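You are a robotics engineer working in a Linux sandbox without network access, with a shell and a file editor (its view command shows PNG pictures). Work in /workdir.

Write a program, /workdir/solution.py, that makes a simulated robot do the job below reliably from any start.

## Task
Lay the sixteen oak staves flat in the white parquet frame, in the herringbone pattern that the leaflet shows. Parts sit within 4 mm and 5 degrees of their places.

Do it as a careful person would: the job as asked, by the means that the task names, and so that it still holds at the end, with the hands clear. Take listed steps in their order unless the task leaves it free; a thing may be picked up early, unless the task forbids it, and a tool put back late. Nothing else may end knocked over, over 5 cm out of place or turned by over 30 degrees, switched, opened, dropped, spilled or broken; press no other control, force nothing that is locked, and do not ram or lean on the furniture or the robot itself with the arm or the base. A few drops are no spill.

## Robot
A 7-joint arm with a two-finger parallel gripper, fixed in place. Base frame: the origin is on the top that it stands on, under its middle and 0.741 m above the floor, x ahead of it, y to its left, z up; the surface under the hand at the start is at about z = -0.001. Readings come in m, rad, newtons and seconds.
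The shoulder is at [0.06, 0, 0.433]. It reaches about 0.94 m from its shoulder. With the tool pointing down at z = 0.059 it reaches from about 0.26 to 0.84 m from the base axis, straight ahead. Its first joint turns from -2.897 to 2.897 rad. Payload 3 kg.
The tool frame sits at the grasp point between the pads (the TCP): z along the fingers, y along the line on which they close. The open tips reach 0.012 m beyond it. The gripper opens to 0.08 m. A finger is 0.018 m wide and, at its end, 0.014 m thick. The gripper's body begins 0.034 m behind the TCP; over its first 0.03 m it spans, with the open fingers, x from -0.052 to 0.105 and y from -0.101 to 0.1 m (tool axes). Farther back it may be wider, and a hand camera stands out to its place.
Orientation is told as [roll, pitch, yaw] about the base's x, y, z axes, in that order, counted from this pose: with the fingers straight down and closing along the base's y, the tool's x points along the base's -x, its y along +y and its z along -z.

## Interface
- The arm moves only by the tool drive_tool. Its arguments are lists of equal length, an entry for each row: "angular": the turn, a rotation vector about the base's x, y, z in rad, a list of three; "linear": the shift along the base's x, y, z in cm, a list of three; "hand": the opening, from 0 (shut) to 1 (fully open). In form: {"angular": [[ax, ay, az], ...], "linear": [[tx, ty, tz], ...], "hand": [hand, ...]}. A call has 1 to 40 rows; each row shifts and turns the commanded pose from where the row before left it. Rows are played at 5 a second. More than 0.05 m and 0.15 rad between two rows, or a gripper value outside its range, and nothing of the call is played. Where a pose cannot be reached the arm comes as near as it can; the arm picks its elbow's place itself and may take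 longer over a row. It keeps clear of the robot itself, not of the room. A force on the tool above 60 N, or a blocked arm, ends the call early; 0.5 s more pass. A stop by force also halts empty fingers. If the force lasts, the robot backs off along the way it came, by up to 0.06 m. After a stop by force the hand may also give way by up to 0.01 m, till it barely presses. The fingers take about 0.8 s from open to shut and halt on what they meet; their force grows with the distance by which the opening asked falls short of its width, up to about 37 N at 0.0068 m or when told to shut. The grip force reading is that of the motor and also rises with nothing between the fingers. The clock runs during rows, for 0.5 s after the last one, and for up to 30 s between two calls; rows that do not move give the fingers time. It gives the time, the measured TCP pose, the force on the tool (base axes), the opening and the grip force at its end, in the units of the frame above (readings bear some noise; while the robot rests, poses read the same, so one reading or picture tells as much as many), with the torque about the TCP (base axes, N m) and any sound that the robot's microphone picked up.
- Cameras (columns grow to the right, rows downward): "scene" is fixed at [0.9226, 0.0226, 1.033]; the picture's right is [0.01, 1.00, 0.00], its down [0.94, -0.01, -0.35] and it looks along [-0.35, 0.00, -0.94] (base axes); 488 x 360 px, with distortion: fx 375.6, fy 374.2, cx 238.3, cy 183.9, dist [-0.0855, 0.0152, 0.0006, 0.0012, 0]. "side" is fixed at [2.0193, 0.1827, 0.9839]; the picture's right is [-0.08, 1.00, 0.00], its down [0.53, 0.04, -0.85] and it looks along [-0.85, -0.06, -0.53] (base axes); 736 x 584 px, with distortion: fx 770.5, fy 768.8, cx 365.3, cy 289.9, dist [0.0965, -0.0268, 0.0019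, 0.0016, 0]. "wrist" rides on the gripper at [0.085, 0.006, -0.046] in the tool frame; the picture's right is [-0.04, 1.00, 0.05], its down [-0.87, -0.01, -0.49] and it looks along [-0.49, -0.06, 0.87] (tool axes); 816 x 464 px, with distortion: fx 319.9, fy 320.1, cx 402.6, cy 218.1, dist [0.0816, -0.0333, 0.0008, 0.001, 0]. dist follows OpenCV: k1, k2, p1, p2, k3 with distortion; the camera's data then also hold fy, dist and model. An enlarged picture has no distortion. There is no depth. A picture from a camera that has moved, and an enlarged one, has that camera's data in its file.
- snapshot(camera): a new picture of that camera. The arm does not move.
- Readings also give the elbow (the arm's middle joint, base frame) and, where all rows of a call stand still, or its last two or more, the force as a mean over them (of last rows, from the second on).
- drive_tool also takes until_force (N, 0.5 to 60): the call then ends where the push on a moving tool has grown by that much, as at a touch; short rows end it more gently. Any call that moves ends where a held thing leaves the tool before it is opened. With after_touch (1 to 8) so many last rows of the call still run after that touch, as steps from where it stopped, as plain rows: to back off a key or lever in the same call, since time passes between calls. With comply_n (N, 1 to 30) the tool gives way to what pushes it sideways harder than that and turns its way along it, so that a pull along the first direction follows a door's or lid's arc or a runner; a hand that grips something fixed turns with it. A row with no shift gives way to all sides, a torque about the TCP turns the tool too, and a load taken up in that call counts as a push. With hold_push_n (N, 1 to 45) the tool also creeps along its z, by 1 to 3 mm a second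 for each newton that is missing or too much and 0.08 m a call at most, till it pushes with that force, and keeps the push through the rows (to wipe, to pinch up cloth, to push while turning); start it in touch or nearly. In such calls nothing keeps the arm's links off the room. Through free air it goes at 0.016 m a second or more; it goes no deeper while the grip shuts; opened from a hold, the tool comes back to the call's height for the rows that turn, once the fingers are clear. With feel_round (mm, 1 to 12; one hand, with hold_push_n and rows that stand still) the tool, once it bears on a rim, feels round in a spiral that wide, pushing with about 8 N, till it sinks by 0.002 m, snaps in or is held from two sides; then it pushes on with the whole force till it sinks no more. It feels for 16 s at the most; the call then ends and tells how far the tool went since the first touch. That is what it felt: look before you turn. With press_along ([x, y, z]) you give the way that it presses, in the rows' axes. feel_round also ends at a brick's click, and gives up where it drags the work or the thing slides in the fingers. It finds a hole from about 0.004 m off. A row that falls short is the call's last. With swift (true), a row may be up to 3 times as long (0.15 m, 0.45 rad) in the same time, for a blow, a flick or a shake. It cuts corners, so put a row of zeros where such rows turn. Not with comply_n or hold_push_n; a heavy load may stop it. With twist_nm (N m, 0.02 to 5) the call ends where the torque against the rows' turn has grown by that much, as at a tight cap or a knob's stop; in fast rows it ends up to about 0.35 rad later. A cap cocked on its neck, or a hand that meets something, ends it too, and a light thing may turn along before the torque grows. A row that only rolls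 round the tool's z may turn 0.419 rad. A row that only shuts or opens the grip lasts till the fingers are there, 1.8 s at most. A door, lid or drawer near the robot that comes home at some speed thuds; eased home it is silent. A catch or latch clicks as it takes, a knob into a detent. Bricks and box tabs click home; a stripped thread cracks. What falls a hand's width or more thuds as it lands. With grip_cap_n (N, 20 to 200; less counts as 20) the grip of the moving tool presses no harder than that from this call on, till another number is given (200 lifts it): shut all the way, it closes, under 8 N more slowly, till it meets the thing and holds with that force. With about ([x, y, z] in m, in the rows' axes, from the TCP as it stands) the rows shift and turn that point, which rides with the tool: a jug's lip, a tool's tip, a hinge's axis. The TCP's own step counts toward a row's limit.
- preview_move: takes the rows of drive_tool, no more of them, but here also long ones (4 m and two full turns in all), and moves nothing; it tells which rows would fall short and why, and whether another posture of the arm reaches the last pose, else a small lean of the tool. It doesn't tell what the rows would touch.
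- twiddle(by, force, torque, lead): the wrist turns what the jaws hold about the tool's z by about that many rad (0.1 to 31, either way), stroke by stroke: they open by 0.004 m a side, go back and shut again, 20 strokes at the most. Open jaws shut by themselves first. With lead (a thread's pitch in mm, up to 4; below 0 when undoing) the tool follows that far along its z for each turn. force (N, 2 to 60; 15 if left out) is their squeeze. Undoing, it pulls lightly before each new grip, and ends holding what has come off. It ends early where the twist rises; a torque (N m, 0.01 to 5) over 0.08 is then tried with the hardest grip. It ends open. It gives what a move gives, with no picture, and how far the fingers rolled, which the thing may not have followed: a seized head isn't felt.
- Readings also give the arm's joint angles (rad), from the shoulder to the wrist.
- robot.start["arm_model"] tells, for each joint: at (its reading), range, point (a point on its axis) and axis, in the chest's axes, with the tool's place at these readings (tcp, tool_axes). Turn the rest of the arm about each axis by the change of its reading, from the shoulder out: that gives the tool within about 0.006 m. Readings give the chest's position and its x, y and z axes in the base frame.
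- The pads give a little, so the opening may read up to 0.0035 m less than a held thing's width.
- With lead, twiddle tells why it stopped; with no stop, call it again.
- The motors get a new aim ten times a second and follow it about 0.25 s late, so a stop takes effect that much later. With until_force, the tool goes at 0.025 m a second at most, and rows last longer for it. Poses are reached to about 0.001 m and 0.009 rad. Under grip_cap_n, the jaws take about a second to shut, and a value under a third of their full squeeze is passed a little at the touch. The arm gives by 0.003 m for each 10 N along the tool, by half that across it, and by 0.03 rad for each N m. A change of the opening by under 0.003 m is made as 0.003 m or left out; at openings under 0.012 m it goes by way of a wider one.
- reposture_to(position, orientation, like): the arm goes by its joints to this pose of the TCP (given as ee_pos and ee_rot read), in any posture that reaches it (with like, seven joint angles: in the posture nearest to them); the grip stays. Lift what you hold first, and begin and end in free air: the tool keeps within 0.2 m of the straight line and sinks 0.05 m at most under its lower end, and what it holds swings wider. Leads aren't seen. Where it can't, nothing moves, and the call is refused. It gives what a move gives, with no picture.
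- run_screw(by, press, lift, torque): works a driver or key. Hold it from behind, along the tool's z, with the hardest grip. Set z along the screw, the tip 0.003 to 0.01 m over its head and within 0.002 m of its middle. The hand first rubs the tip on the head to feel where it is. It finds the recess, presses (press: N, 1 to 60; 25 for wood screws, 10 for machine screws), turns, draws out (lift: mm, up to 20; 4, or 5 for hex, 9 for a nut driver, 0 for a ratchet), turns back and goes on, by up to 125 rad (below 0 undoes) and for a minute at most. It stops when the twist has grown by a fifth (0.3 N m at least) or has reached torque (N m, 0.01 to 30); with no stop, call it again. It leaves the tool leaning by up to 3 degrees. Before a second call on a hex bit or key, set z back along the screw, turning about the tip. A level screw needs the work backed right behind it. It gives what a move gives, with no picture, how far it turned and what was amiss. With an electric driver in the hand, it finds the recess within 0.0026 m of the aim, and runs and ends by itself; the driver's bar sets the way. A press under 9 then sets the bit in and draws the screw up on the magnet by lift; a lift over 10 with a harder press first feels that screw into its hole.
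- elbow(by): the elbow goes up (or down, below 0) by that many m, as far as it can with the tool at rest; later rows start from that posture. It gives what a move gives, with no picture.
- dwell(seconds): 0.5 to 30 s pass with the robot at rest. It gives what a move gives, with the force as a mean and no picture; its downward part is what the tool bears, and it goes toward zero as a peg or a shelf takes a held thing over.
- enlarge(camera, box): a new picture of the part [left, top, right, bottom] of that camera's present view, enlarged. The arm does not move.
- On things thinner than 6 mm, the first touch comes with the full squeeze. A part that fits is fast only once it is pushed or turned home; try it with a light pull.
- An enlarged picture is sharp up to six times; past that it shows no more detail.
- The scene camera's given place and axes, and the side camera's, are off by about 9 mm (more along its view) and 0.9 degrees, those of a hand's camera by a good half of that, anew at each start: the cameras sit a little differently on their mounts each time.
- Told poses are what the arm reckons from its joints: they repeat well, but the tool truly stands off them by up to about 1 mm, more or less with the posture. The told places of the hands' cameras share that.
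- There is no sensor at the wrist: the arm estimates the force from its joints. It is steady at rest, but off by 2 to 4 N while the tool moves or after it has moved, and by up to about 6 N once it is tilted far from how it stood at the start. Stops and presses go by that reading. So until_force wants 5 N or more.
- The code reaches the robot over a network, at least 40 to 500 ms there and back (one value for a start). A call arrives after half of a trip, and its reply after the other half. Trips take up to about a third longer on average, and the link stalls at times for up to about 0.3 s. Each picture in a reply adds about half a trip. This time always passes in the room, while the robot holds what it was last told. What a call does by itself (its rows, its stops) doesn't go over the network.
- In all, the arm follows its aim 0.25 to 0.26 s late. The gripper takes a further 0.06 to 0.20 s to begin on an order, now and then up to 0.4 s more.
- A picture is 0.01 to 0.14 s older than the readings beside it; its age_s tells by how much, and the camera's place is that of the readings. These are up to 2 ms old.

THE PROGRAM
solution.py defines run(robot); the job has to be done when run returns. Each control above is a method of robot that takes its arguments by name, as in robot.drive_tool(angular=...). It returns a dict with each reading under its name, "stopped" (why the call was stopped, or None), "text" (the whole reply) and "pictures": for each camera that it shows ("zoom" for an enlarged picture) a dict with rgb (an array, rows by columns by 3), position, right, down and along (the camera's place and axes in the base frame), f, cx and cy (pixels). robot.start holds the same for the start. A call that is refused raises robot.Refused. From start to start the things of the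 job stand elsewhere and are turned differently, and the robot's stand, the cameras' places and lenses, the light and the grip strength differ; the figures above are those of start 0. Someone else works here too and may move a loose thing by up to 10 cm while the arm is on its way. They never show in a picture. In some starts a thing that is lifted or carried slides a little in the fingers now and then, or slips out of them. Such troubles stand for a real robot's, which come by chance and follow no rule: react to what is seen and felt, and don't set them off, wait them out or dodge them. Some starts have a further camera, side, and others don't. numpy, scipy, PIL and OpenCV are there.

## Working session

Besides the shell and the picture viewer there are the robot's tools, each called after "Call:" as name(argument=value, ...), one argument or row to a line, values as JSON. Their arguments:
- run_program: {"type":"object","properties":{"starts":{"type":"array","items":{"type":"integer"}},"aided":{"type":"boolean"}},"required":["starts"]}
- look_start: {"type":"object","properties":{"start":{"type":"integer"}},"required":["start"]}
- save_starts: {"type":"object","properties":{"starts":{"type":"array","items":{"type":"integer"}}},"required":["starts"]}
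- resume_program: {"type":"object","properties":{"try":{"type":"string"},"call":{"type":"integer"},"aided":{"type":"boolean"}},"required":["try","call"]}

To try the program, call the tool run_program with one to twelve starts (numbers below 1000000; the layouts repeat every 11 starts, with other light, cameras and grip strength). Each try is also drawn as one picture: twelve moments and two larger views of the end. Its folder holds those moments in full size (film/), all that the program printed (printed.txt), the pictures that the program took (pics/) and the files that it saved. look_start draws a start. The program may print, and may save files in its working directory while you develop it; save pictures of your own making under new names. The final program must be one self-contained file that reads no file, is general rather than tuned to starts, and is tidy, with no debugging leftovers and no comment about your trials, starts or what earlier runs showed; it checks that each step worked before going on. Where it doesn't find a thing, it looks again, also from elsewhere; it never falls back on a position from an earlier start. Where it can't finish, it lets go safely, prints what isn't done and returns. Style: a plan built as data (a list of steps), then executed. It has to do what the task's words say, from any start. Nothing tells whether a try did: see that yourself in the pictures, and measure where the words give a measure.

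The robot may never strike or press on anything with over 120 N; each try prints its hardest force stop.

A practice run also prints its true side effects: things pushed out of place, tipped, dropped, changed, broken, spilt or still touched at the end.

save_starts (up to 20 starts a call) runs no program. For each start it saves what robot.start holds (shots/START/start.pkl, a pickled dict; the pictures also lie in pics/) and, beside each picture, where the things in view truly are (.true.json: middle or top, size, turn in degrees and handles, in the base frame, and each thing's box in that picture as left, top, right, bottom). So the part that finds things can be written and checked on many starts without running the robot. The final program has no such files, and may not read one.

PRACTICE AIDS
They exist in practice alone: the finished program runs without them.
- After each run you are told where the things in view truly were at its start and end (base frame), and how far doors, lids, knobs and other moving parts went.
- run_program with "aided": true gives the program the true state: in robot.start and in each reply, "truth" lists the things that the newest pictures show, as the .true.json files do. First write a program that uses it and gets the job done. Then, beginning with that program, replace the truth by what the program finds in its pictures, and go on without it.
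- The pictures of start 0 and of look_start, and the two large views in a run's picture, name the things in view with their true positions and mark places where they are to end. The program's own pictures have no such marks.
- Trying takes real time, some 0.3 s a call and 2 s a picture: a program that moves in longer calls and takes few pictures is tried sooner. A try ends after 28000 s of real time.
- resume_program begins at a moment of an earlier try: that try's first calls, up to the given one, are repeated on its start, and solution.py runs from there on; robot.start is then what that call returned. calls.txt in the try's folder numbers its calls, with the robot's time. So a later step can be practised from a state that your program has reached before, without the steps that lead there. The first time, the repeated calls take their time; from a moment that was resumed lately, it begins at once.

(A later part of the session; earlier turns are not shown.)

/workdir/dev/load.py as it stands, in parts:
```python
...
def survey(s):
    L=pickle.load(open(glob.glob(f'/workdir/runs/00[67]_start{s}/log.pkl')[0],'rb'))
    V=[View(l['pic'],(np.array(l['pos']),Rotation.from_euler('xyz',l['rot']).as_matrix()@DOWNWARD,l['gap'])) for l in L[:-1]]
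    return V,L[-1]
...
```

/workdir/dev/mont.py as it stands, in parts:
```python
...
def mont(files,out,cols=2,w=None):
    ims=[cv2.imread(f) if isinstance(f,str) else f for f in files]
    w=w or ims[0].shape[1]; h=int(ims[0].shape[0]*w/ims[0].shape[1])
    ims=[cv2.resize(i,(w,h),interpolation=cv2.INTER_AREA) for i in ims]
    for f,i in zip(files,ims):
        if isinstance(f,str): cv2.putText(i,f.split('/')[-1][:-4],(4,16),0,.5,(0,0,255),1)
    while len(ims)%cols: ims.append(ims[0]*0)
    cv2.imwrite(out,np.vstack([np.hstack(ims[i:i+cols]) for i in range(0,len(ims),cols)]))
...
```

View /workdir/view/m.png

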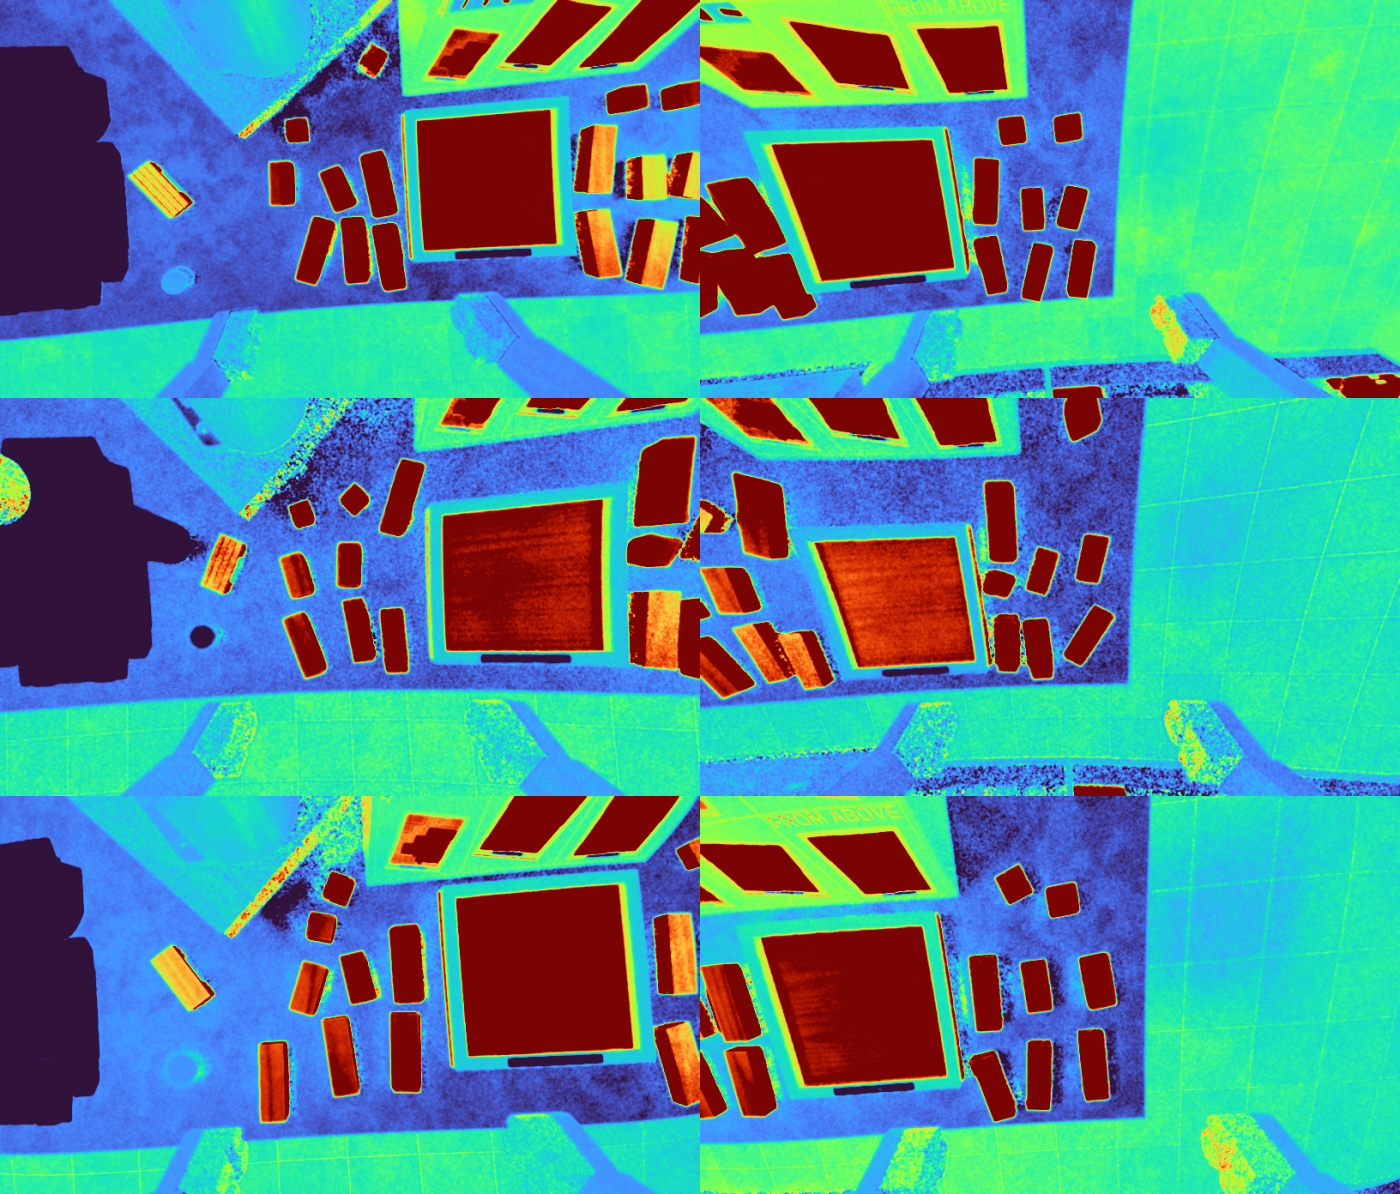

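```bash
cd /workdir && ls . src dev runs && cat src/a_geometry.py
```

```text
.:
dev
pics
runs
shots
solution.py
src
start0
view

dev:
base.py
cal.pkl
geo.py
load.py
m1.py
m2.py
m3.py
mont.py
sol.py
t1.py
t2.py
t3.py

runs:
002_start0
003_start0
004_start1
005_start1
006_start1
007_start10
007_start11
007_start2
007_start3
007_start4
007_start5
007_start6
007_start7
007_start8
007_start9
008_start1

src:
a_geometry.py
b_vision.py
"""Lays sixteen oak staves in the parquet frame, in the pattern that the leaflet shows.

The hand camera is calibrated on the frame, the pattern is read off the leaflet, and a list of
steps is built from it. Each stave is taken by the top of its sides, lowered a little off its
place, slid home, let go and checked.
"""
import itertools
from dataclasses import dataclass, field, replace

import cv2
import numpy as np
from scipy import ndimage
from scipy.optimize import least_squares
from scipy.spatial.transform import Rotation

# The kit's proportions in m; its scale is measured on the frame.
CELLS = 6
PITCH = 0.040
JOINT = 0.0005
THICK = 0.022
FRAME_OUTER = 0.277
FRAME_INNER = 0.241
FRAME_HIGH = 0.024
FRAME_FLOOR = 0.012

# The gripper.
FULL_GAP = 0.08
TIP = 0.012
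FINGER_WIDE = 0.018
FINGER_THICK = 0.014

UP = np.array([0.0, 0.0, 1.0])
DOWNWARD = np.diag([-1.0, 1.0, -1.0])
SIGNS = np.array(list(itertools.product((-1.0, 1.0), repeat=3)))


class Setback(Exception):
    """A step did not work out; it may be tried again."""


# ---------------------------------------------------------------- geometry

def turn(vector):
    return cv2.Rodrigues(np.asarray(vector, float))[0]


def turn_z(angle):
    return turn([0.0, 0.0, angle])


def turn_between(start, end):
    return Rotation.from_matrix(end @ start.T).as_rotvec()


def tool_axes(yaw, lean=0.0, roll=0.0):
    """The tool pointing down; a positive lean swings the fingers away from the camera's side."""
    return turn_z(yaw) @ turn([0.0, -lean, 0.0]) @ turn([roll, 0.0, 0.0]) @ DOWNWARD


def heading(vector):
    return float(np.arctan2(vector[1], vector[0]))


def wrap(angle, period=2 * np.pi):
    return (angle + period / 2) % period - period / 2


def norm(vectors):
    return np.sqrt(np.sum(np.square(vectors), axis=-1))


def at_height(point, z):
    return np.array([point[0], point[1], z])


@dataclass(eq=False)
class Box:
    centre: np.ndarray
    axes: np.ndarray
    half: np.ndarray

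    @staticmethod
    def between(low, high):
        low, high = np.array(low, float), np.array(high, float)
        return Box((low + high) / 2, np.eye(3), abs(high - low) / 2)

    @property
    def yaw(self):
        return heading(self.axes[:, 0])

    @property
    def top(self):
        return self.centre[2] + abs(self.axes[2]) @ self.half

    @property
    def bottom(self):
        return self.centre[2] - abs(self.axes[2]) @ self.half

    def local(self, points):
        return (points - self.centre) @ self.axes

    def world(self, points):
        return self.centre + np.asarray(points) @ self.axes.T

    def corners(self):
        return self.world(SIGNS * self.half)

    def grown(self, by):
        return replace(self, half=self.half + by)

    def nudged(self, change):
        """Shifted along its own axes and turned about them."""
        return replace(self, centre=self.world(change[:3]), axes=self.axes @ turn(change[3:6]))

    def carried(self, origin, axes):
        """Given in a moving frame, now in that frame's parent."""
        return replace(self, centre=origin + axes @ self.centre, axes=axes @ self.axes)

    def relative(self, origin, axes):
        return replace(self, centre=(self.centre - origin) @ axes, axes=axes.T @ self.axes)

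    def distance(self, points):
        beyond = abs(self.local(points)) - self.half
        return norm(np.maximum(beyond, 0)) + np.minimum(beyond.max(axis=-1), 0)

    def hides(self, eye, points):
        start = self.local(eye)
        step = self.local(points) - start
        step = np.where(abs(step) < 1e-9, 1e-9, step)
        first, second = (-self.half - start) / step, (self.half - start) / step
        enter = np.minimum(first, second).max(axis=-1)
        leave = np.maximum(first, second).min(axis=-1)
        return (enter < leave) & (enter < 1) & (leave > 0)

    def skin(self, spacing):
        """Points spread over the faces."""
        ticks = [np.linspace(-1, 1, int(np.ceil(2 * h / spacing)) + 1) for h in self.half]
        grid = np.array(list(itertools.product(*ticks)))
        return self.world(grid[abs(grid).max(axis=1) == 1] * self.half)


@dataclass(eq=False)
class Stave(Box):
    """Its axes run along its grain, its width and its thickness."""
    cells: int = 1
    pale: bool = False

    @property
    def name(self):
        return stave_name(self.cells, self.pale)

    @property
    def tilt(self):
        return float(np.arccos(min(1.0, abs(self.axes[2, 2]))))


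def stave_name(cells, pale):
    return f"{('square', 'short', 'long')[cells - 1]} {'pale' if pale else 'dark'} stave"


def stave_half(cells, scale):
    return np.array([cells * PITCH - JOINT, PITCH - JOINT, THICK]) * scale / 2


def frame_box(x, y, table, yaw, scale):
    """The frame; its x runs along the labelled side and its y away from the label."""
    half = np.array([FRAME_OUTER, FRAME_OUTER, FRAME_HIGH]) * scale / 2
    return Box(np.array([x, y, table + half[2]]), turn_z(yaw), half)


def scale_of(frame):
    return 2 * frame.half[0] / FRAME_OUTER


def frame_parts(frame):
    """The floor and the four rims."""
    outer, high = frame.half[0], frame.half[2]
    inner = FRAME_INNER * scale_of(frame) / 2
    parts = [Box.between([-outer, -outer, -high], [outer, outer, FRAME_FLOOR * scale_of(frame) - high])]
    rim = Box.between([inner, -outer, -high], [outer, outer, high])
    parts += [rim.carried(np.zeros(3), turn_z(k * np.pi / 2)) for k in range(4)]
    return [part.carried(frame.centre, frame.axes) for part in parts]


def finger_boxes(gap):
    """Both fingertips, then both shanks, in the tool frame."""
    inner, wide = gap / 2, FINGER_WIDE / 2
    tips = [Box.between([-wide, side * inner, -0.006], [wide, side * (inner + FINGER_THICK), TIP])
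            for side in (-1, 1)]
    shanks = [Box.between([-0.0105, side * (inner + 0.008), -0.036], [0.0105, side * (inner + 0.026), -0.006])
              for side in (-1, 1)]
    return tips + shanks
```

```bash
cd /workdir && cat src/b_vision.py && cat dev/load.py dev/t2.py dev/m2.py dev/base.py
```

```text
# ---------------------------------------------------------------- pictures

COLOUR_MIX = np.array([[0.33, 0.34, 0.33], [1.5, -1.5, 0.0], [0.5, 0.5, -1.0]], np.float32)
CLEAR_EDGE = 0.025


class View:
    """A picture with its camera; `hand` is the tool's place, axes and opening for a hand camera."""

    def __init__(self, picture, hand=None, mount=None):
        self.rgb = np.asarray(picture["rgb"], np.float32)
        self.size = np.array(self.rgb.shape[1::-1])
        self.focal = np.array([picture["f"], picture.get("fy", picture["f"])])
        self.middle = np.array([picture["cx"], picture["cy"]])
        self.dist = np.asarray(picture.get("dist", np.zeros(5)), float)
        told = np.column_stack([picture["right"], picture["down"], picture["along"]])
        self.told = np.asarray(picture["position"], float), Rotation.from_matrix(told).as_matrix()
        self.hand = hand
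        radius = np.linspace(0, 2.2, 221)
        bent = radius * (1 + self.dist[0] * radius ** 2 + self.dist[1] * radius ** 4 + self.dist[4] * radius ** 6)
        self.widest = radius[np.argmax(np.append(np.diff(bent) < 0.002, True))]
        self.tensors = {}
        self.remount(mount)

    def remount(self, mount):
        """Corrects the told camera pose by a shift and a turn in the camera's axes."""
        margin = 0.012 if mount is None else 0.002
        mount = np.zeros(6) if mount is None else mount
        self.eye = self.told[0] + self.told[1] @ mount[:3]
        self.axes = self.told[1] @ turn(mount[3:])
        self.fingers = []
        if self.hand:
            self.fingers = [box.grown(margin).carried(*self.hand[:2]) for box in finger_boxes(self.hand[2])]

    def project(self, points):
        """Pixels of the points, and whether each lies in the picture."""
        seen = (points - self.eye) @ self.axes
        depth = np.maximum(seen[..., 2], 1e-3)
        x, y = seen[..., 0] / depth, seen[..., 1] / depth
        square = x * x + y * y
        ahead = (seen[..., 2] > 0.01) & (square < self.widest ** 2)
        square = np.minimum(square, self.widest ** 2)
        k1, k2, p1, p2, k3 = self.dist
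        gain = 1 + square * (k1 + square * (k2 + square * k3))
        pixels = np.stack([x * gain + 2 * p1 * x * y + p2 * (square + 2 * x * x),
                           y * gain + p1 * (square + 2 * y * y) + 2 * p2 * x * y], axis=-1)
        pixels = pixels * self.focal + self.middle
        return pixels, ahead & (pixels > 2).all(axis=-1) & (pixels < self.size - 3).all(axis=-1)

    def shows(self, points, covers=()):
        shown = self.project(points)[1]
        for box in (*self.fingers, *covers):
            shown[shown] = ~box.hides(self.eye, points[shown])
        return shown

    def colours(self, points):
        return sample(self.rgb, self.project(points)[0])

    def edge_strength(self, pixels, normals, blur):
        """How sharply the colour changes along the normals, as a share of the brightness."""
        if blur not in self.tensors:
            mixed = cv2.GaussianBlur(self.rgb @ COLOUR_MIX.T, (0, 0), blur)
            gy, gx = (g * blur / (mixed[..., :1] + 15) for g in np.gradient(mixed, axis=(0, 1)))
            self.tensors[blur] = np.dstack([(gx * gx).sum(2), (gx * gy).sum(2), (gy * gy).sum(2)])
        xx, xy, yy = np.moveaxis(sample(self.tensors[blur], pixels), -1, 0)
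        nx, ny = normals[..., 0], normals[..., 1]
        across = xx * nx * nx + 2 * xy * nx * ny + yy * ny * ny
        return np.sqrt(np.maximum(across - 4 * (xx + yy - across), 0))


def sample(image, pixels):
    flat = np.asarray(pixels, np.float32).reshape(-1, 2)
    padded = np.zeros((len(flat) // 1024 + 1, 1024, 2), np.float32)
    padded.reshape(-1, 2)[:len(flat)] = np.clip(flat, -1e4, 1e4)
    values = cv2.remap(image, padded, None, cv2.INTER_LINEAR, borderMode=cv2.BORDER_REPLICATE)
    return values.reshape(-1, *image.shape[2:])[:len(flat)].reshape(*pixels.shape[:-1], *image.shape[2:])


def plane_grid(centre, axes, half, step):
    """Points on a plane; columns run along its x and rows along its y."""
    xs, ys = (np.arange(-int(h / step), int(h / step) + 1) * step for h in half[:2])
    return centre + xs[None, :, None] * axes[:, 0] + ys[:, None, None] * axes[:, 1]


def warmth(rgb):
    return np.log((rgb[..., 0] + 6) / (rgb[..., 2] + 6))


def normals_of(first, second):
    along = second - first
    along = along / np.maximum(norm(along), 1e-9)[..., None]
    return np.stack([along[..., 1], -along[..., 0]], axis=-1)


def trace_edges(view, pieces, reach, bright_side=None):
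    """Finds the edge near each piece of line (n x 2 x 3): its pixel, its normal and its strength."""
    ends = view.project(pieces)[0]
    middles = view.project(pieces.mean(axis=1))[0]
    normals = normals_of(ends[:, 0], ends[:, 1])
    shares = np.linspace(0, 1, 9)[None, :, None]
    line = view.project(pieces[:, :1] * (1 - shares) + pieces[:, 1:] * shares)[0]
    limits = np.maximum(reach * view.focal[0] / ((pieces.mean(axis=1) - view.eye) @ view.axes[:, 2]), 1.6)
    offsets = np.arange(-2 * np.ceil(limits.max()) - 5, 2 * np.ceil(limits.max()) + 6) / 2
    profiles = sample(view.rgb, line[:, None] + offsets[None, :, None, None] * normals[:, None, None]).mean(axis=2)
    slopes = 2 * ndimage.gaussian_filter1d(profiles, 1.5, axis=1, order=1)
    slopes /= profiles.mean(axis=(1, 2), keepdims=True) + 15
    if bright_side is None:
        strength = norm(slopes @ COLOUR_MIX.T)
    else:
        inward = view.project(pieces.mean(axis=1) * 0.98 + bright_side * 0.02)[0] - middles
        strength = slopes[..., 1:].mean(axis=2) * np.sign((inward * normals).sum(axis=1))[:, None]
    peaks = np.zeros(strength.shape, bool)
    peaks[:, 1:-1] = (strength[:, 1:-1] >= strength[:, :-2]) & (strength[:, 1:-1] > strength[:, 2:])
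    away = abs(offsets)[None] / limits[:, None]
    merit = np.where(peaks & (away <= 1), strength * (1 - 0.5 * away ** 2), 0)
    rows, best = np.arange(len(pieces)), merit.argmax(axis=1).clip(1, len(offsets) - 2)
    before, peak, after = (strength[rows, best + k] for k in (-1, 0, 1))
    shift = offsets[best] + 0.25 * np.clip((before - after) / np.minimum(before - 2 * peak + after, -1e-9), -1, 1)
    return middles + shift[:, None] * normals, normals, np.where(merit.max(axis=1) > 0, peak, 0)


def box_outline(half, length, margin):
    """A box's edges cut into pieces, in units of its half sizes, with the two faces at each piece."""
    pieces, faces = [], []
    for axis, first, second in itertools.product(range(3), (-1, 1), (-1, 1)):
        sides = np.eye(3)[[(axis + 1) % 3, (axis + 2) % 3]] * [[first], [second]]
        ticks = np.linspace(-1, 1, max(1, round(2 * half[axis] / length)) + 1) * (1 - margin / half[axis])
        for ends in zip(ticks, ticks[1:]):
            pieces.append(sides.sum(axis=0) + np.outer(ends, np.eye(3)[axis]))
            faces.append(sides)
    return np.array(pieces), np.array(faces)


def fit_edges(values, spread, pieces_of, reaches, bright_side=None):
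    """Adjusts values till modelled edges lie on seen ones.

    pieces_of(values, reach) gives a function from values to (view, pieces) pairs. Returns the
    values and, for each piece, whether a clear edge lies on it.
    """
    prior, spread = np.array(values, float), np.asarray(spread, float)
    values, agree = prior, np.zeros(0, bool)
    for reach in reaches:
        model = pieces_of(values, reach)
        traced = [trace_edges(view, pieces, reach, bright_side) for view, pieces in model(values)]
        if not traced:
            break
        pixels, normals, strength = (np.concatenate(part) for part in zip(*traced))
        weights = np.clip(strength / (2 * CLEAR_EDGE), 0, 1)
        slack = np.concatenate([0.5 + 0.0002 * view.focal[0] / norm(pieces[:, 0] - view.eye)
                                for view, pieces in model(values)])

        def misses(trial):
            modelled = np.concatenate([view.project(pieces.mean(axis=1))[0] for view, pieces in model(trial)])
            return ((modelled - pixels) * normals).sum(axis=1) / slack

        miss = misses(values)
        slopes = np.column_stack([(misses(values + 1e-5 * unit) - miss) / 1e-5 for unit in np.eye(len(values))])
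        change = np.zeros(len(values))
        for tolerance in (8, 4, 2, 1, 1, 0.7, 0.7):
            trust = 4 * weights / (1 + ((miss + slopes @ change) / tolerance) ** 2)
            change = -np.linalg.solve(slopes.T @ (trust[:, None] * slopes) + np.diag(spread ** -2.0),
                                      slopes.T @ (trust * miss) + (values - prior) / spread ** 2)
        values = values + change
        agree = (abs(misses(values)) < 1.8) & (strength > CLEAR_EDGE)
    return values, agree


def turned_image(image, angle):
    """The image turned about its middle on a canvas that holds it, and the map back to its pixels."""
    high, wide = image.shape[:2]
    side = int(np.hypot(high, wide)) + 1
    forward = cv2.getRotationMatrix2D(((wide - 1) / 2, (high - 1) / 2), np.degrees(angle), 1)
    forward[:, 2] += [(side - wide) / 2, (side - high) / 2]
    return cv2.warpAffine(image, forward, (side, side)), cv2.invertAffineTransform(forward)


def window_mean(image, size, offset=(0, 0)):
    """For each pixel the mean over a window of that size (x, y), that far from it."""
    kernels = []
    for length, shift in zip(size, offset):
        span = int(np.ceil(length / 2 + abs(shift)))
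        weights = np.clip(length / 2 + 0.5 - abs(np.arange(-span, span + 1) - shift), 0, 1)
        kernels.append(weights / weights.sum())
    return cv2.sepFilter2D(image, -1, *kernels, borderType=cv2.BORDER_CONSTANT)


# ---------------------------------------------------------------- the frame

def spot_frame(view, table=0.0):
    """Looks for a white square ring round wood: gives its merit and the frame, labelled side unknown."""
    step = 0.004
    grid = plane_grid(np.array([0.35, 0.0, table + FRAME_HIGH]), np.eye(3), (0.6, 0.85), step)
    rgb = view.colours(grid)
    shown = view.project(grid)[1]
    if not shown.any():
        return 0.0, None
    warm = np.clip((warmth(rgb) - np.median(warmth(rgb)[shown])) / 0.3, 0, 1)
    layers = np.dstack([np.log(rgb.min(axis=2) + 10), warm * shown]).astype(np.float32)
    best = 0.0, None
    for yaw in np.radians(np.arange(0, 90, 3)):
        image, back = turned_image(layers, yaw)
        white, wood = image[..., 0], window_mean(image[..., 1], (0.19 / step,) * 2)
        bars = [window_mean(white, size) for size in ((2, 0.2 / step), (0.2 / step, 2))]
        ridges = [np.clip(bar - np.maximum(np.roll(bar, 4, axis), np.roll(bar, -4, axis)), 0, 0.6)
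                  for bar, axis in zip(bars, (1, 0))]
        for radius in range(28, 37):
            ring = sum(np.sqrt(np.roll(ridge, side * radius, axis))
                       for ridge, axis in zip(ridges, (1, 0)) for side in (-1, 1))
            _, merit, _, pixel = cv2.minMaxLoc(ring * wood / 4)
            if merit > best[0]:
                x, y = grid[0, 0, :2] + step * (back @ [*pixel, 1])
                best = merit, frame_box(x, y, table, yaw, 4 * radius * step / (FRAME_OUTER + FRAME_INNER))
    return best


def face_label(frame, views):
    """Turns the frame's axes so that the green label lies on its -y side."""
    strip = np.array([[x, -0.945, 1] for x in np.linspace(-0.35, 0.35, 25)]) * frame.half
    options = [frame.nudged([0, 0, 0, 0, 0, k * np.pi / 2]) for k in range(4)]

    def greenness(option):
        points = option.world(strip)
        rgb = np.concatenate([view.colours(points)[view.shows(points)] for view in views])
        return np.log((rgb[:, 1] + 6) / (rgb[:, 0] + 6)).mean() if len(rgb) else -1.0

    return max(options, key=greenness)


def rim_pieces(frame, view, covers=()):
    """The pieces of the rim's outer top edge that the view shows against what lies behind it."""
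    pieces, faces = box_outline(frame.half, 0.016, 0.003)
    middles = pieces.mean(axis=1)
    on_label = (middles[:, 1] < -0.99) & (abs(middles[:, 0]) < 0.52)
    outward = faces.sum(axis=1) * [1, 1, 0]
    from_within = outward @ (frame.local(view.eye) / frame.half) < 1
    keep = (middles[:, 2] > 0.99) & ~on_label & from_within
    return pieces[keep & view.shows(frame.world(middles * frame.half), covers)]


def fit_frame(frame, views, spread, reaches, covers=()):
    """Refines x, y, z, yaw and scale of the frame; gives it and how many rim pieces agree, of how many."""
    def moved(values):
        return replace(frame.nudged([*values[:3], 0, 0, values[3]]), half=frame.half * (1 + values[4]))

    def pieces_of(values, _):
        chosen = [(view, rim_pieces(moved(values), view, covers)) for view in views]
        return lambda trial: [(view, moved(trial).world(pieces * moved(trial).half))
                              for view, pieces in chosen if len(pieces)]

    values, agree = fit_edges(np.zeros(5), spread, pieces_of, reaches, frame.world([0, 0, frame.half[2]]))
    return moved(values), int(agree.sum()), len(agree)


def calibrate_mount(frame, views, mount, floor=None):
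    """Finds the hand camera's true seat together with the frame; `floor` is its floor's height by touch."""
    def frame_of(values):
        x, y, level, yaw, scale = values[6:]
        return frame_box(x, y, level - FRAME_FLOOR * scale, yaw, scale)

    def pieces_of(values, _):
        chosen = []
        for view in views:
            view.remount(values[:6])
            chosen.append((view, rim_pieces(frame_of(values), view, [box.grown(0.004) for box in view.fingers])))

        def model(trial):
            box = frame_of(trial)
            for view in views:
                view.remount(trial[:6])
            return [(view, box.world(pieces * box.half)) for view, pieces in chosen if len(pieces)]

        return model

    scale = scale_of(frame)
    level = frame.bottom + FRAME_FLOOR * scale if floor is None else floor
    spread = [0.005] * 3 + [0.01] * 3 + [0.05, 0.05, 0.01 if floor is None else 0.00002, 0.2, 0.1]
    values, agree = fit_edges([*mount, *frame.centre[:2], level, frame.yaw, scale], spread, pieces_of,
                              (0.016, 0.012, 0.006, 0.003, 0.002, 0.002), frame.world([0, 0, frame.half[2]]))
    return values[:6], frame_of(values), float(agree.mean()) if len(agree) else 0.0


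import glob,pickle,sys,time
src=''.join(open(f).read() for f in sorted(glob.glob('/workdir/src/*.py')))
open('/workdir/dev/sol.py','w').write(src)
from sol import *
from mont import mont
np.set_printoptions(precision=4,suppress=True,linewidth=200)
def survey(s):
    L=pickle.load(open(glob.glob(f'/workdir/runs/00[67]_start{s}/log.pkl')[0],'rb'))
    V=[View(l['pic'],(np.array(l['pos']),Rotation.from_euler('xyz',l['rot']).as_matrix()@DOWNWARD,l['gap'])) for l in L[:-1]]
    return V,L[-1]
def draw(view,boxes,im=None,col=(0,255,0),k=1):
    if im is None: im=cv2.resize(np.clip(view.rgb[:,:,::-1]*1.2,0,255).astype(np.uint8),None,fx=k,fy=k,interpolation=cv2.INTER_CUBIC)
    for b in boxes:
        P,F=box_outline(b.half,.01,0); e=b.local(view.eye)/b.half
        P=P[((F@e)>1).any(1)]
        u,ok=view.project(b.world(P*b.half))
        for (p,q),o in zip(((u+.5)*k-.5)*16,ok.all(1)):
            if o: cv2.line(im,tuple(p.astype(int)),tuple(q.astype(int)),col,1,cv2.LINE_AA,4)
    return im
STARTS=(11,1,2,3,4,5,6,7,8,9,10)
from load import *
from scipy.optimize import minimize
cal=pickle.load(open('cal.pkl','rb')); ims=[]
for s in STARTS:
    V,T=survey(s); mount,fr=cal[s]
    for v in V: v.remount(mount)
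    U=[V[i] for i in (7,6,5,4,0)]
    def plane(p):
        A=fr.axes@turn_z(p[1])@turn([np.pi/2-p[2],0,0]); return at_height(fr.world([0,p[0],0]),fr.bottom),A
    def cost(p,b):
        o,A=plane(p); G=plane_grid(o+A[:,1]*.11,A,(.16,.10),.004); I=[]
        for v in U:
            u,ok=v.project(G); g=np.log(sample(v.rgb,u)[...,2]+10); g=cv2.GaussianBlur(g,(0,0),b); I.append((g,ok&v.shows(G) if b<1.5 else ok))
        c=0
        for g,ok in I[1:]:
            m=ok&I[0][1]
            if m.sum()>200: c+=np.corrcoef(g[m],I[0][0][m])[0,1]
        return -c
    t=time.time()
    p=min(([y,a,.45] for y in np.arange(.14,.3,.015) for a in np.arange(-.24,.25,.08)),key=lambda p:cost(p,3))
    r=minimize(cost,p,args=(1,),method='Nelder-Mead',options=dict(initial_simplex=p+np.r_[np.zeros((1,3)),np.diag([.01,.05,.05])],xatol=5e-4,fatol=1e-3))
    print(s,r.x,r.fun,time.time()-t,scale_of(fr))
    o,A=plane(r.x); G=plane_grid(o+A[:,1]*.16,A,(.3,.18),.001)
    im=V[7].colours(G)[::-1,:,::-1].astype(np.uint8).copy()
    for k in range(0,600,50): cv2.line(im,(k,350),(k,360),(0,0,255)); cv2.line(im,(0,340-k),(10,340-k),(0,0,255))
    ims.append(im)
mont(ims[:9],'/workdir/view/m.png',3)
from geo import *
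import re
d=pickle.load(open('/workdir/shots/0/start.pkl','rb')); m=d['arm_model']
ch=np.array(d['chest position']); P0=np.array(m['point'])+ch; A0=np.array(m['axis']); A0/=np.linalg.norm(A0,axis=1)[:,None]; q0=np.array(m['at']); T0=np.array(m['tcp'])+ch; RT=np.array(m['tool_axes']).T
def fk(q):
    R=np.eye(3); t=np.zeros(3); P=[];A=[]
    for i in range(7):
        P.append(R@P0[i]+t); A.append(R@A0[i]); r=Rot.from_rotvec(A0[i]*(q[i]-q0[i])).as_matrix(); t=t+R@(P0[i]-r@P0[i]); R=R@r
    p=R@T0+t; A=np.array(A); P=np.array(P)
    return p,R@RT,np.vstack([np.cross(A,p-P).T,A.T]),P
for run in ('003_start0','005_start1'):
  Q=[np.array(eval(l[l.rindex('['):])) for l in open(f'/workdir/runs/{run}/printed.txt') if l.startswith('go')]
  for a,b in zip(Q,Q[1:]):
    p0,Ra,_,_=fk(a); p1,Rb,_,_=fk(b); q=a.copy(); w=Rot.from_matrix(Rb@Ra.T).as_rotvec()
    for s in np.linspace(0,1,40):
        for it in range(2):
            p,R,J,_=fk(q); e=np.r_[p0+s*(p1-p0)-p,Rot.from_matrix(Rot.from_rotvec(w*s).as_matrix()@Ra@R.T).as_rotvec()]
            q+=np.linalg.pinv(J)@e
    print(np.round(p1,3),np.round(b-a,2),'| diff',np.round(b-q,2))
print(fk(np.zeros(7))[3],fk(np.zeros(7))[:2])
ims=[]
for s in (2,9,8,4):
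    d=pickle.load(open(f'/workdir/shots/{s}/start.pkl','rb')); c=Cam(d['pictures']['scene'])
    im=c.rect(np.array([-.25,-.25,.1]),np.array([0,.00125,0]),np.array([.00125,0,0]),400,400); im=np.clip(im*1.8,0,255).astype(np.uint8)
    for k in range(0,400,40):
        for j in range(0,400,40): cv2.circle(im,(k,j),1,(255,0,0) if k!=200 and j!=200 else (0,255,0),-1)
    ims.append(im)
cv2.imwrite('/workdir/view/m.png',np.hstack(ims)[:,:,::-1])
import numpy as np, pickle
from scipy.spatial.transform import Rotation as Rot
R0=np.diag([-1.,1.,-1.])
def rmat(rpy): return Rot.from_euler('xyz',rpy).as_matrix()@R0
def Rz(a): return Rot.from_rotvec([0,0,a]).as_matrix()
def tool(yaw,lean=0.,side=0.):
    return Rz(yaw)@Rot.from_rotvec([0,-lean,0]).as_matrix()@Rot.from_rotvec([side,0,0]).as_matrix()@R0
class Arm:
    def __init__(s,robot):
        s.r=robot; s.last=robot.start; s.p=np.array(s.last['ee_pos']); s.R=rmat(s.last['ee_rot']); s.h=1.; s.log=[]
    def rows(s,p,R,step=.04,ang=.14):
        d=np.array(p)-s.p; w=Rot.from_matrix(R@s.R.T).as_rotvec()
        n=int(max(1,np.ceil(np.linalg.norm(d)/step),np.ceil(np.linalg.norm(w)/ang)))
        return [list(w/n)]*n,[list(d/n*100)]*n
    def go(s,p,R=None,h=None,step=.04,**kw):
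        R=s.R if R is None else R
        if h is not None: s.h=h
        a,l=s.rows(p,R,step)
        s.last=s.r.drive_tool(angular=a,linear=l,hand=[s.h]*len(a),**kw)
        e=np.array(s.last['ee_pos'])-p
        print('go',np.round(p,4),'err',np.round(e*1000,1),np.round(Rot.from_matrix(rmat(s.last['ee_rot'])@R.T).as_rotvec(),3),s.last['stopped'],s.last['ft_force'],s.last['finger_gap'],s.last['joint angles'])
        s.p=np.array(p,float); s.R=R
        if s.last['stopped'] or np.linalg.norm(e)>.004:
            print(s.last['text']); s.p=np.array(s.last['ee_pos']); s.R=rmat(s.last['ee_rot'])
        return s.last
    def snap(s,box=None):
        r=s.r.snapshot(camera='wrist')['pictures']['wrist'] if box is None else s.r.enlarge(camera='wrist',box=box)['pictures']['zoom']
        s.log.append(dict(pic=r,pos=s.last['ee_pos'],rot=s.last['ee_rot'],q=s.last['joint angles'],gap=s.last['finger_gap']))
        return r
    def save(s): pickle.dump(s.log,open('log.pkl','wb'))
```

View /workdir/start0/pics/000_side.png

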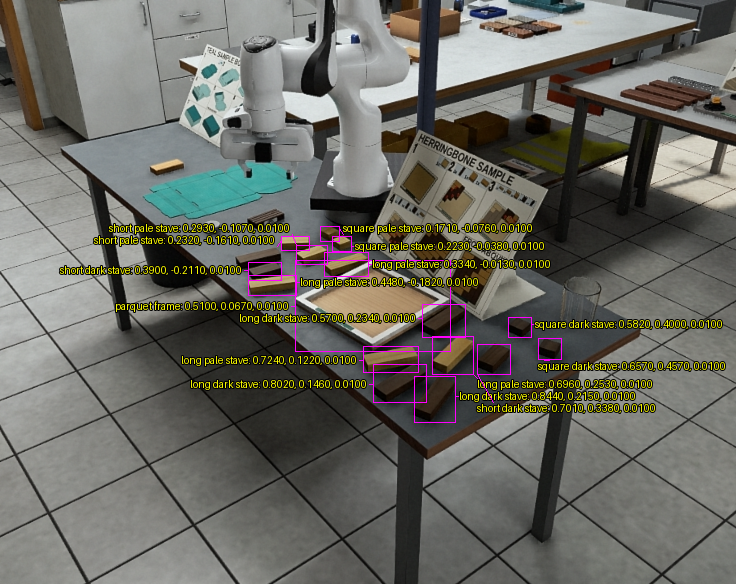

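```bash
cd /workdir/dev && cat mont.py && python3 -c "
from load import *
V,T=survey(5)
print(T)
mont([v.rgb[:,:,::-1].astype(np.uint8) for v in V[:9]],'/workdir/view/m.png',3)
"; nproc; free -g
```

```text
import sys,cv2,numpy as np
def mont(files,out,cols=2,w=None):
    ims=[cv2.imread(f) if isinstance(f,str) else f for f in files]
    w=w or ims[0].shape[1]; h=int(ims[0].shape[0]*w/ims[0].shape[1])
    ims=[cv2.resize(i,(w,h),interpolation=cv2.INTER_AREA) for i in ims]
    for f,i in zip(files,ims):
        if isinstance(f,str): cv2.putText(i,f.split('/')[-1][:-4],(4,16),0,.5,(0,0,255),1)
    while len(ims)%cols: ims.append(ims[0]*0)
    cv2.imwrite(out,np.vstack([np.hstack(ims[i:i+cols]) for i in range(0,len(ims),cols)]))
if __name__=='__main__': mont(sys.argv[3:],'/workdir/view/m.png',int(sys.argv[1]),int(sys.argv[2]))
[{'name': 'parquet frame', 'centre': [0.414, -0.203, 0.004], 'size': [0.285, 0.285, 0.025], 'yaw': 2.0, 'tilt': 0, 'foot_top_z': [-0.008, 0.017]}, {'name': 'short pale stave', 'centre': [0.148, -0.239, 0.003], 'size': [0.082, 0.041, 0.023], 'yaw': 97.0, 'tilt': 0, 'foot_top_z': [-0.008, 0.015]}, {'name': 'square pale stave', 'centre': [0.184, -0.004, 0.003], 'size': [0.041, 0.041, 0.023], 'yaw': 120.0, 'tilt': 0, 'foot_top_z': [-0.008, 0.015]}, {'name': 'long dark stave', 'centre': [0.771, -0.353, 0.003], 'size': [0.123, 0.041, 0.023], 'yaw': -91.0, 'tilt': 0, 'foot_top_z': [-0.008, 0.015]}, {'name': 'long dark stave', 'centre': [0.693, -0.243, 0.003], 'size': [0.123, 0.041, 0.023], 'yaw': 92.0, 'tilt': 0, 'foot_top_z': [-0.008, 0.015]}, {'name': 'long dark stave', 'centre': [0.036, -0.389, 0.003], 'size': [0.123, 0.041, 0.023], 'yaw': 80.0, 'tilt': 0, 'foot_top_z': [-0.008, 0.015]}, {'name': 'short dark stave', 'centre': [0.045, -0.268, 0.003], 'size':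 [0.082, 0.041, 0.023], 'yaw': 83.0, 'tilt': 0, 'foot_top_z': [-0.008, 0.015]}, {'name': 'square dark stave', 'centre': [0.056, -0.144, 0.003], 'size': [0.041, 0.041, 0.023], 'yaw': 80.0, 'tilt': 0, 'foot_top_z': [-0.008, 0.015]}, {'name': 'square pale stave', 'centre': [0.695, -0.115, 0.003], 'size': [0.041, 0.041, 0.023], 'yaw': 77.0, 'tilt': 0, 'foot_top_z': [-0.008, 0.015]}, {'name': 'short pale stave', 'centre': [0.681, -0.37, 0.003], 'size': [0.082, 0.041, 0.023], 'yaw': 104.0, 'tilt': 0, 'foot_top_z': [-0.008, 0.015]}, {'name': 'long pale stave', 'centre': [0.228, -0.386, 0.003], 'size': [0.123, 0.041, 0.023], 'yaw': 89.0, 'tilt': 0, 'foot_top_z': [-0.008, 0.015]}, {'name': 'long pale stave', 'centre': [0.14, -0.385, 0.003], 'size': [0.123, 0.041, 0.023], 'yaw': 76.0, 'tilt': 0, 'foot_top_z': [-0.008, 0.015]}, {'name': 'long pale stave', 'centre': [0.605, -0.38, 0.003], 'size': [0.123, 0.041, 0.023], 'yaw': -84.0, 'tilt': 0, 'foot_top_z': [-0.008, 0.015]}, {'name': 'long pale stave', 'centre': [0.206, -0.205, 0.003], 'size': [0.123, 0.041, 0.023], 'yaw': 99.0, 'tilt': 0, 'foot_top_z': [-0.008, 0.015]}, {'name': 'square dark stave', 'centre': [0.776, -0.069, 0.003], 'size': [0.041, 0.041, 0.023], 'yaw': 83.0, 'tilt': 0, 'foot_top_z': [-0.008, 0.015]}, {'name': 'short dark stave', 'centre': [0.764, -0.2, 0.003], 'size': [0.082, 0.041, 0.023], 'yaw': 81.0, 'tilt': 0, 'foot_top_z': [-0.008, 0.015]}]
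2
               total        used        free      shared  buff/cache   available
Mem:               3           0           3           0           0           3
Swap:              0           0           0
```

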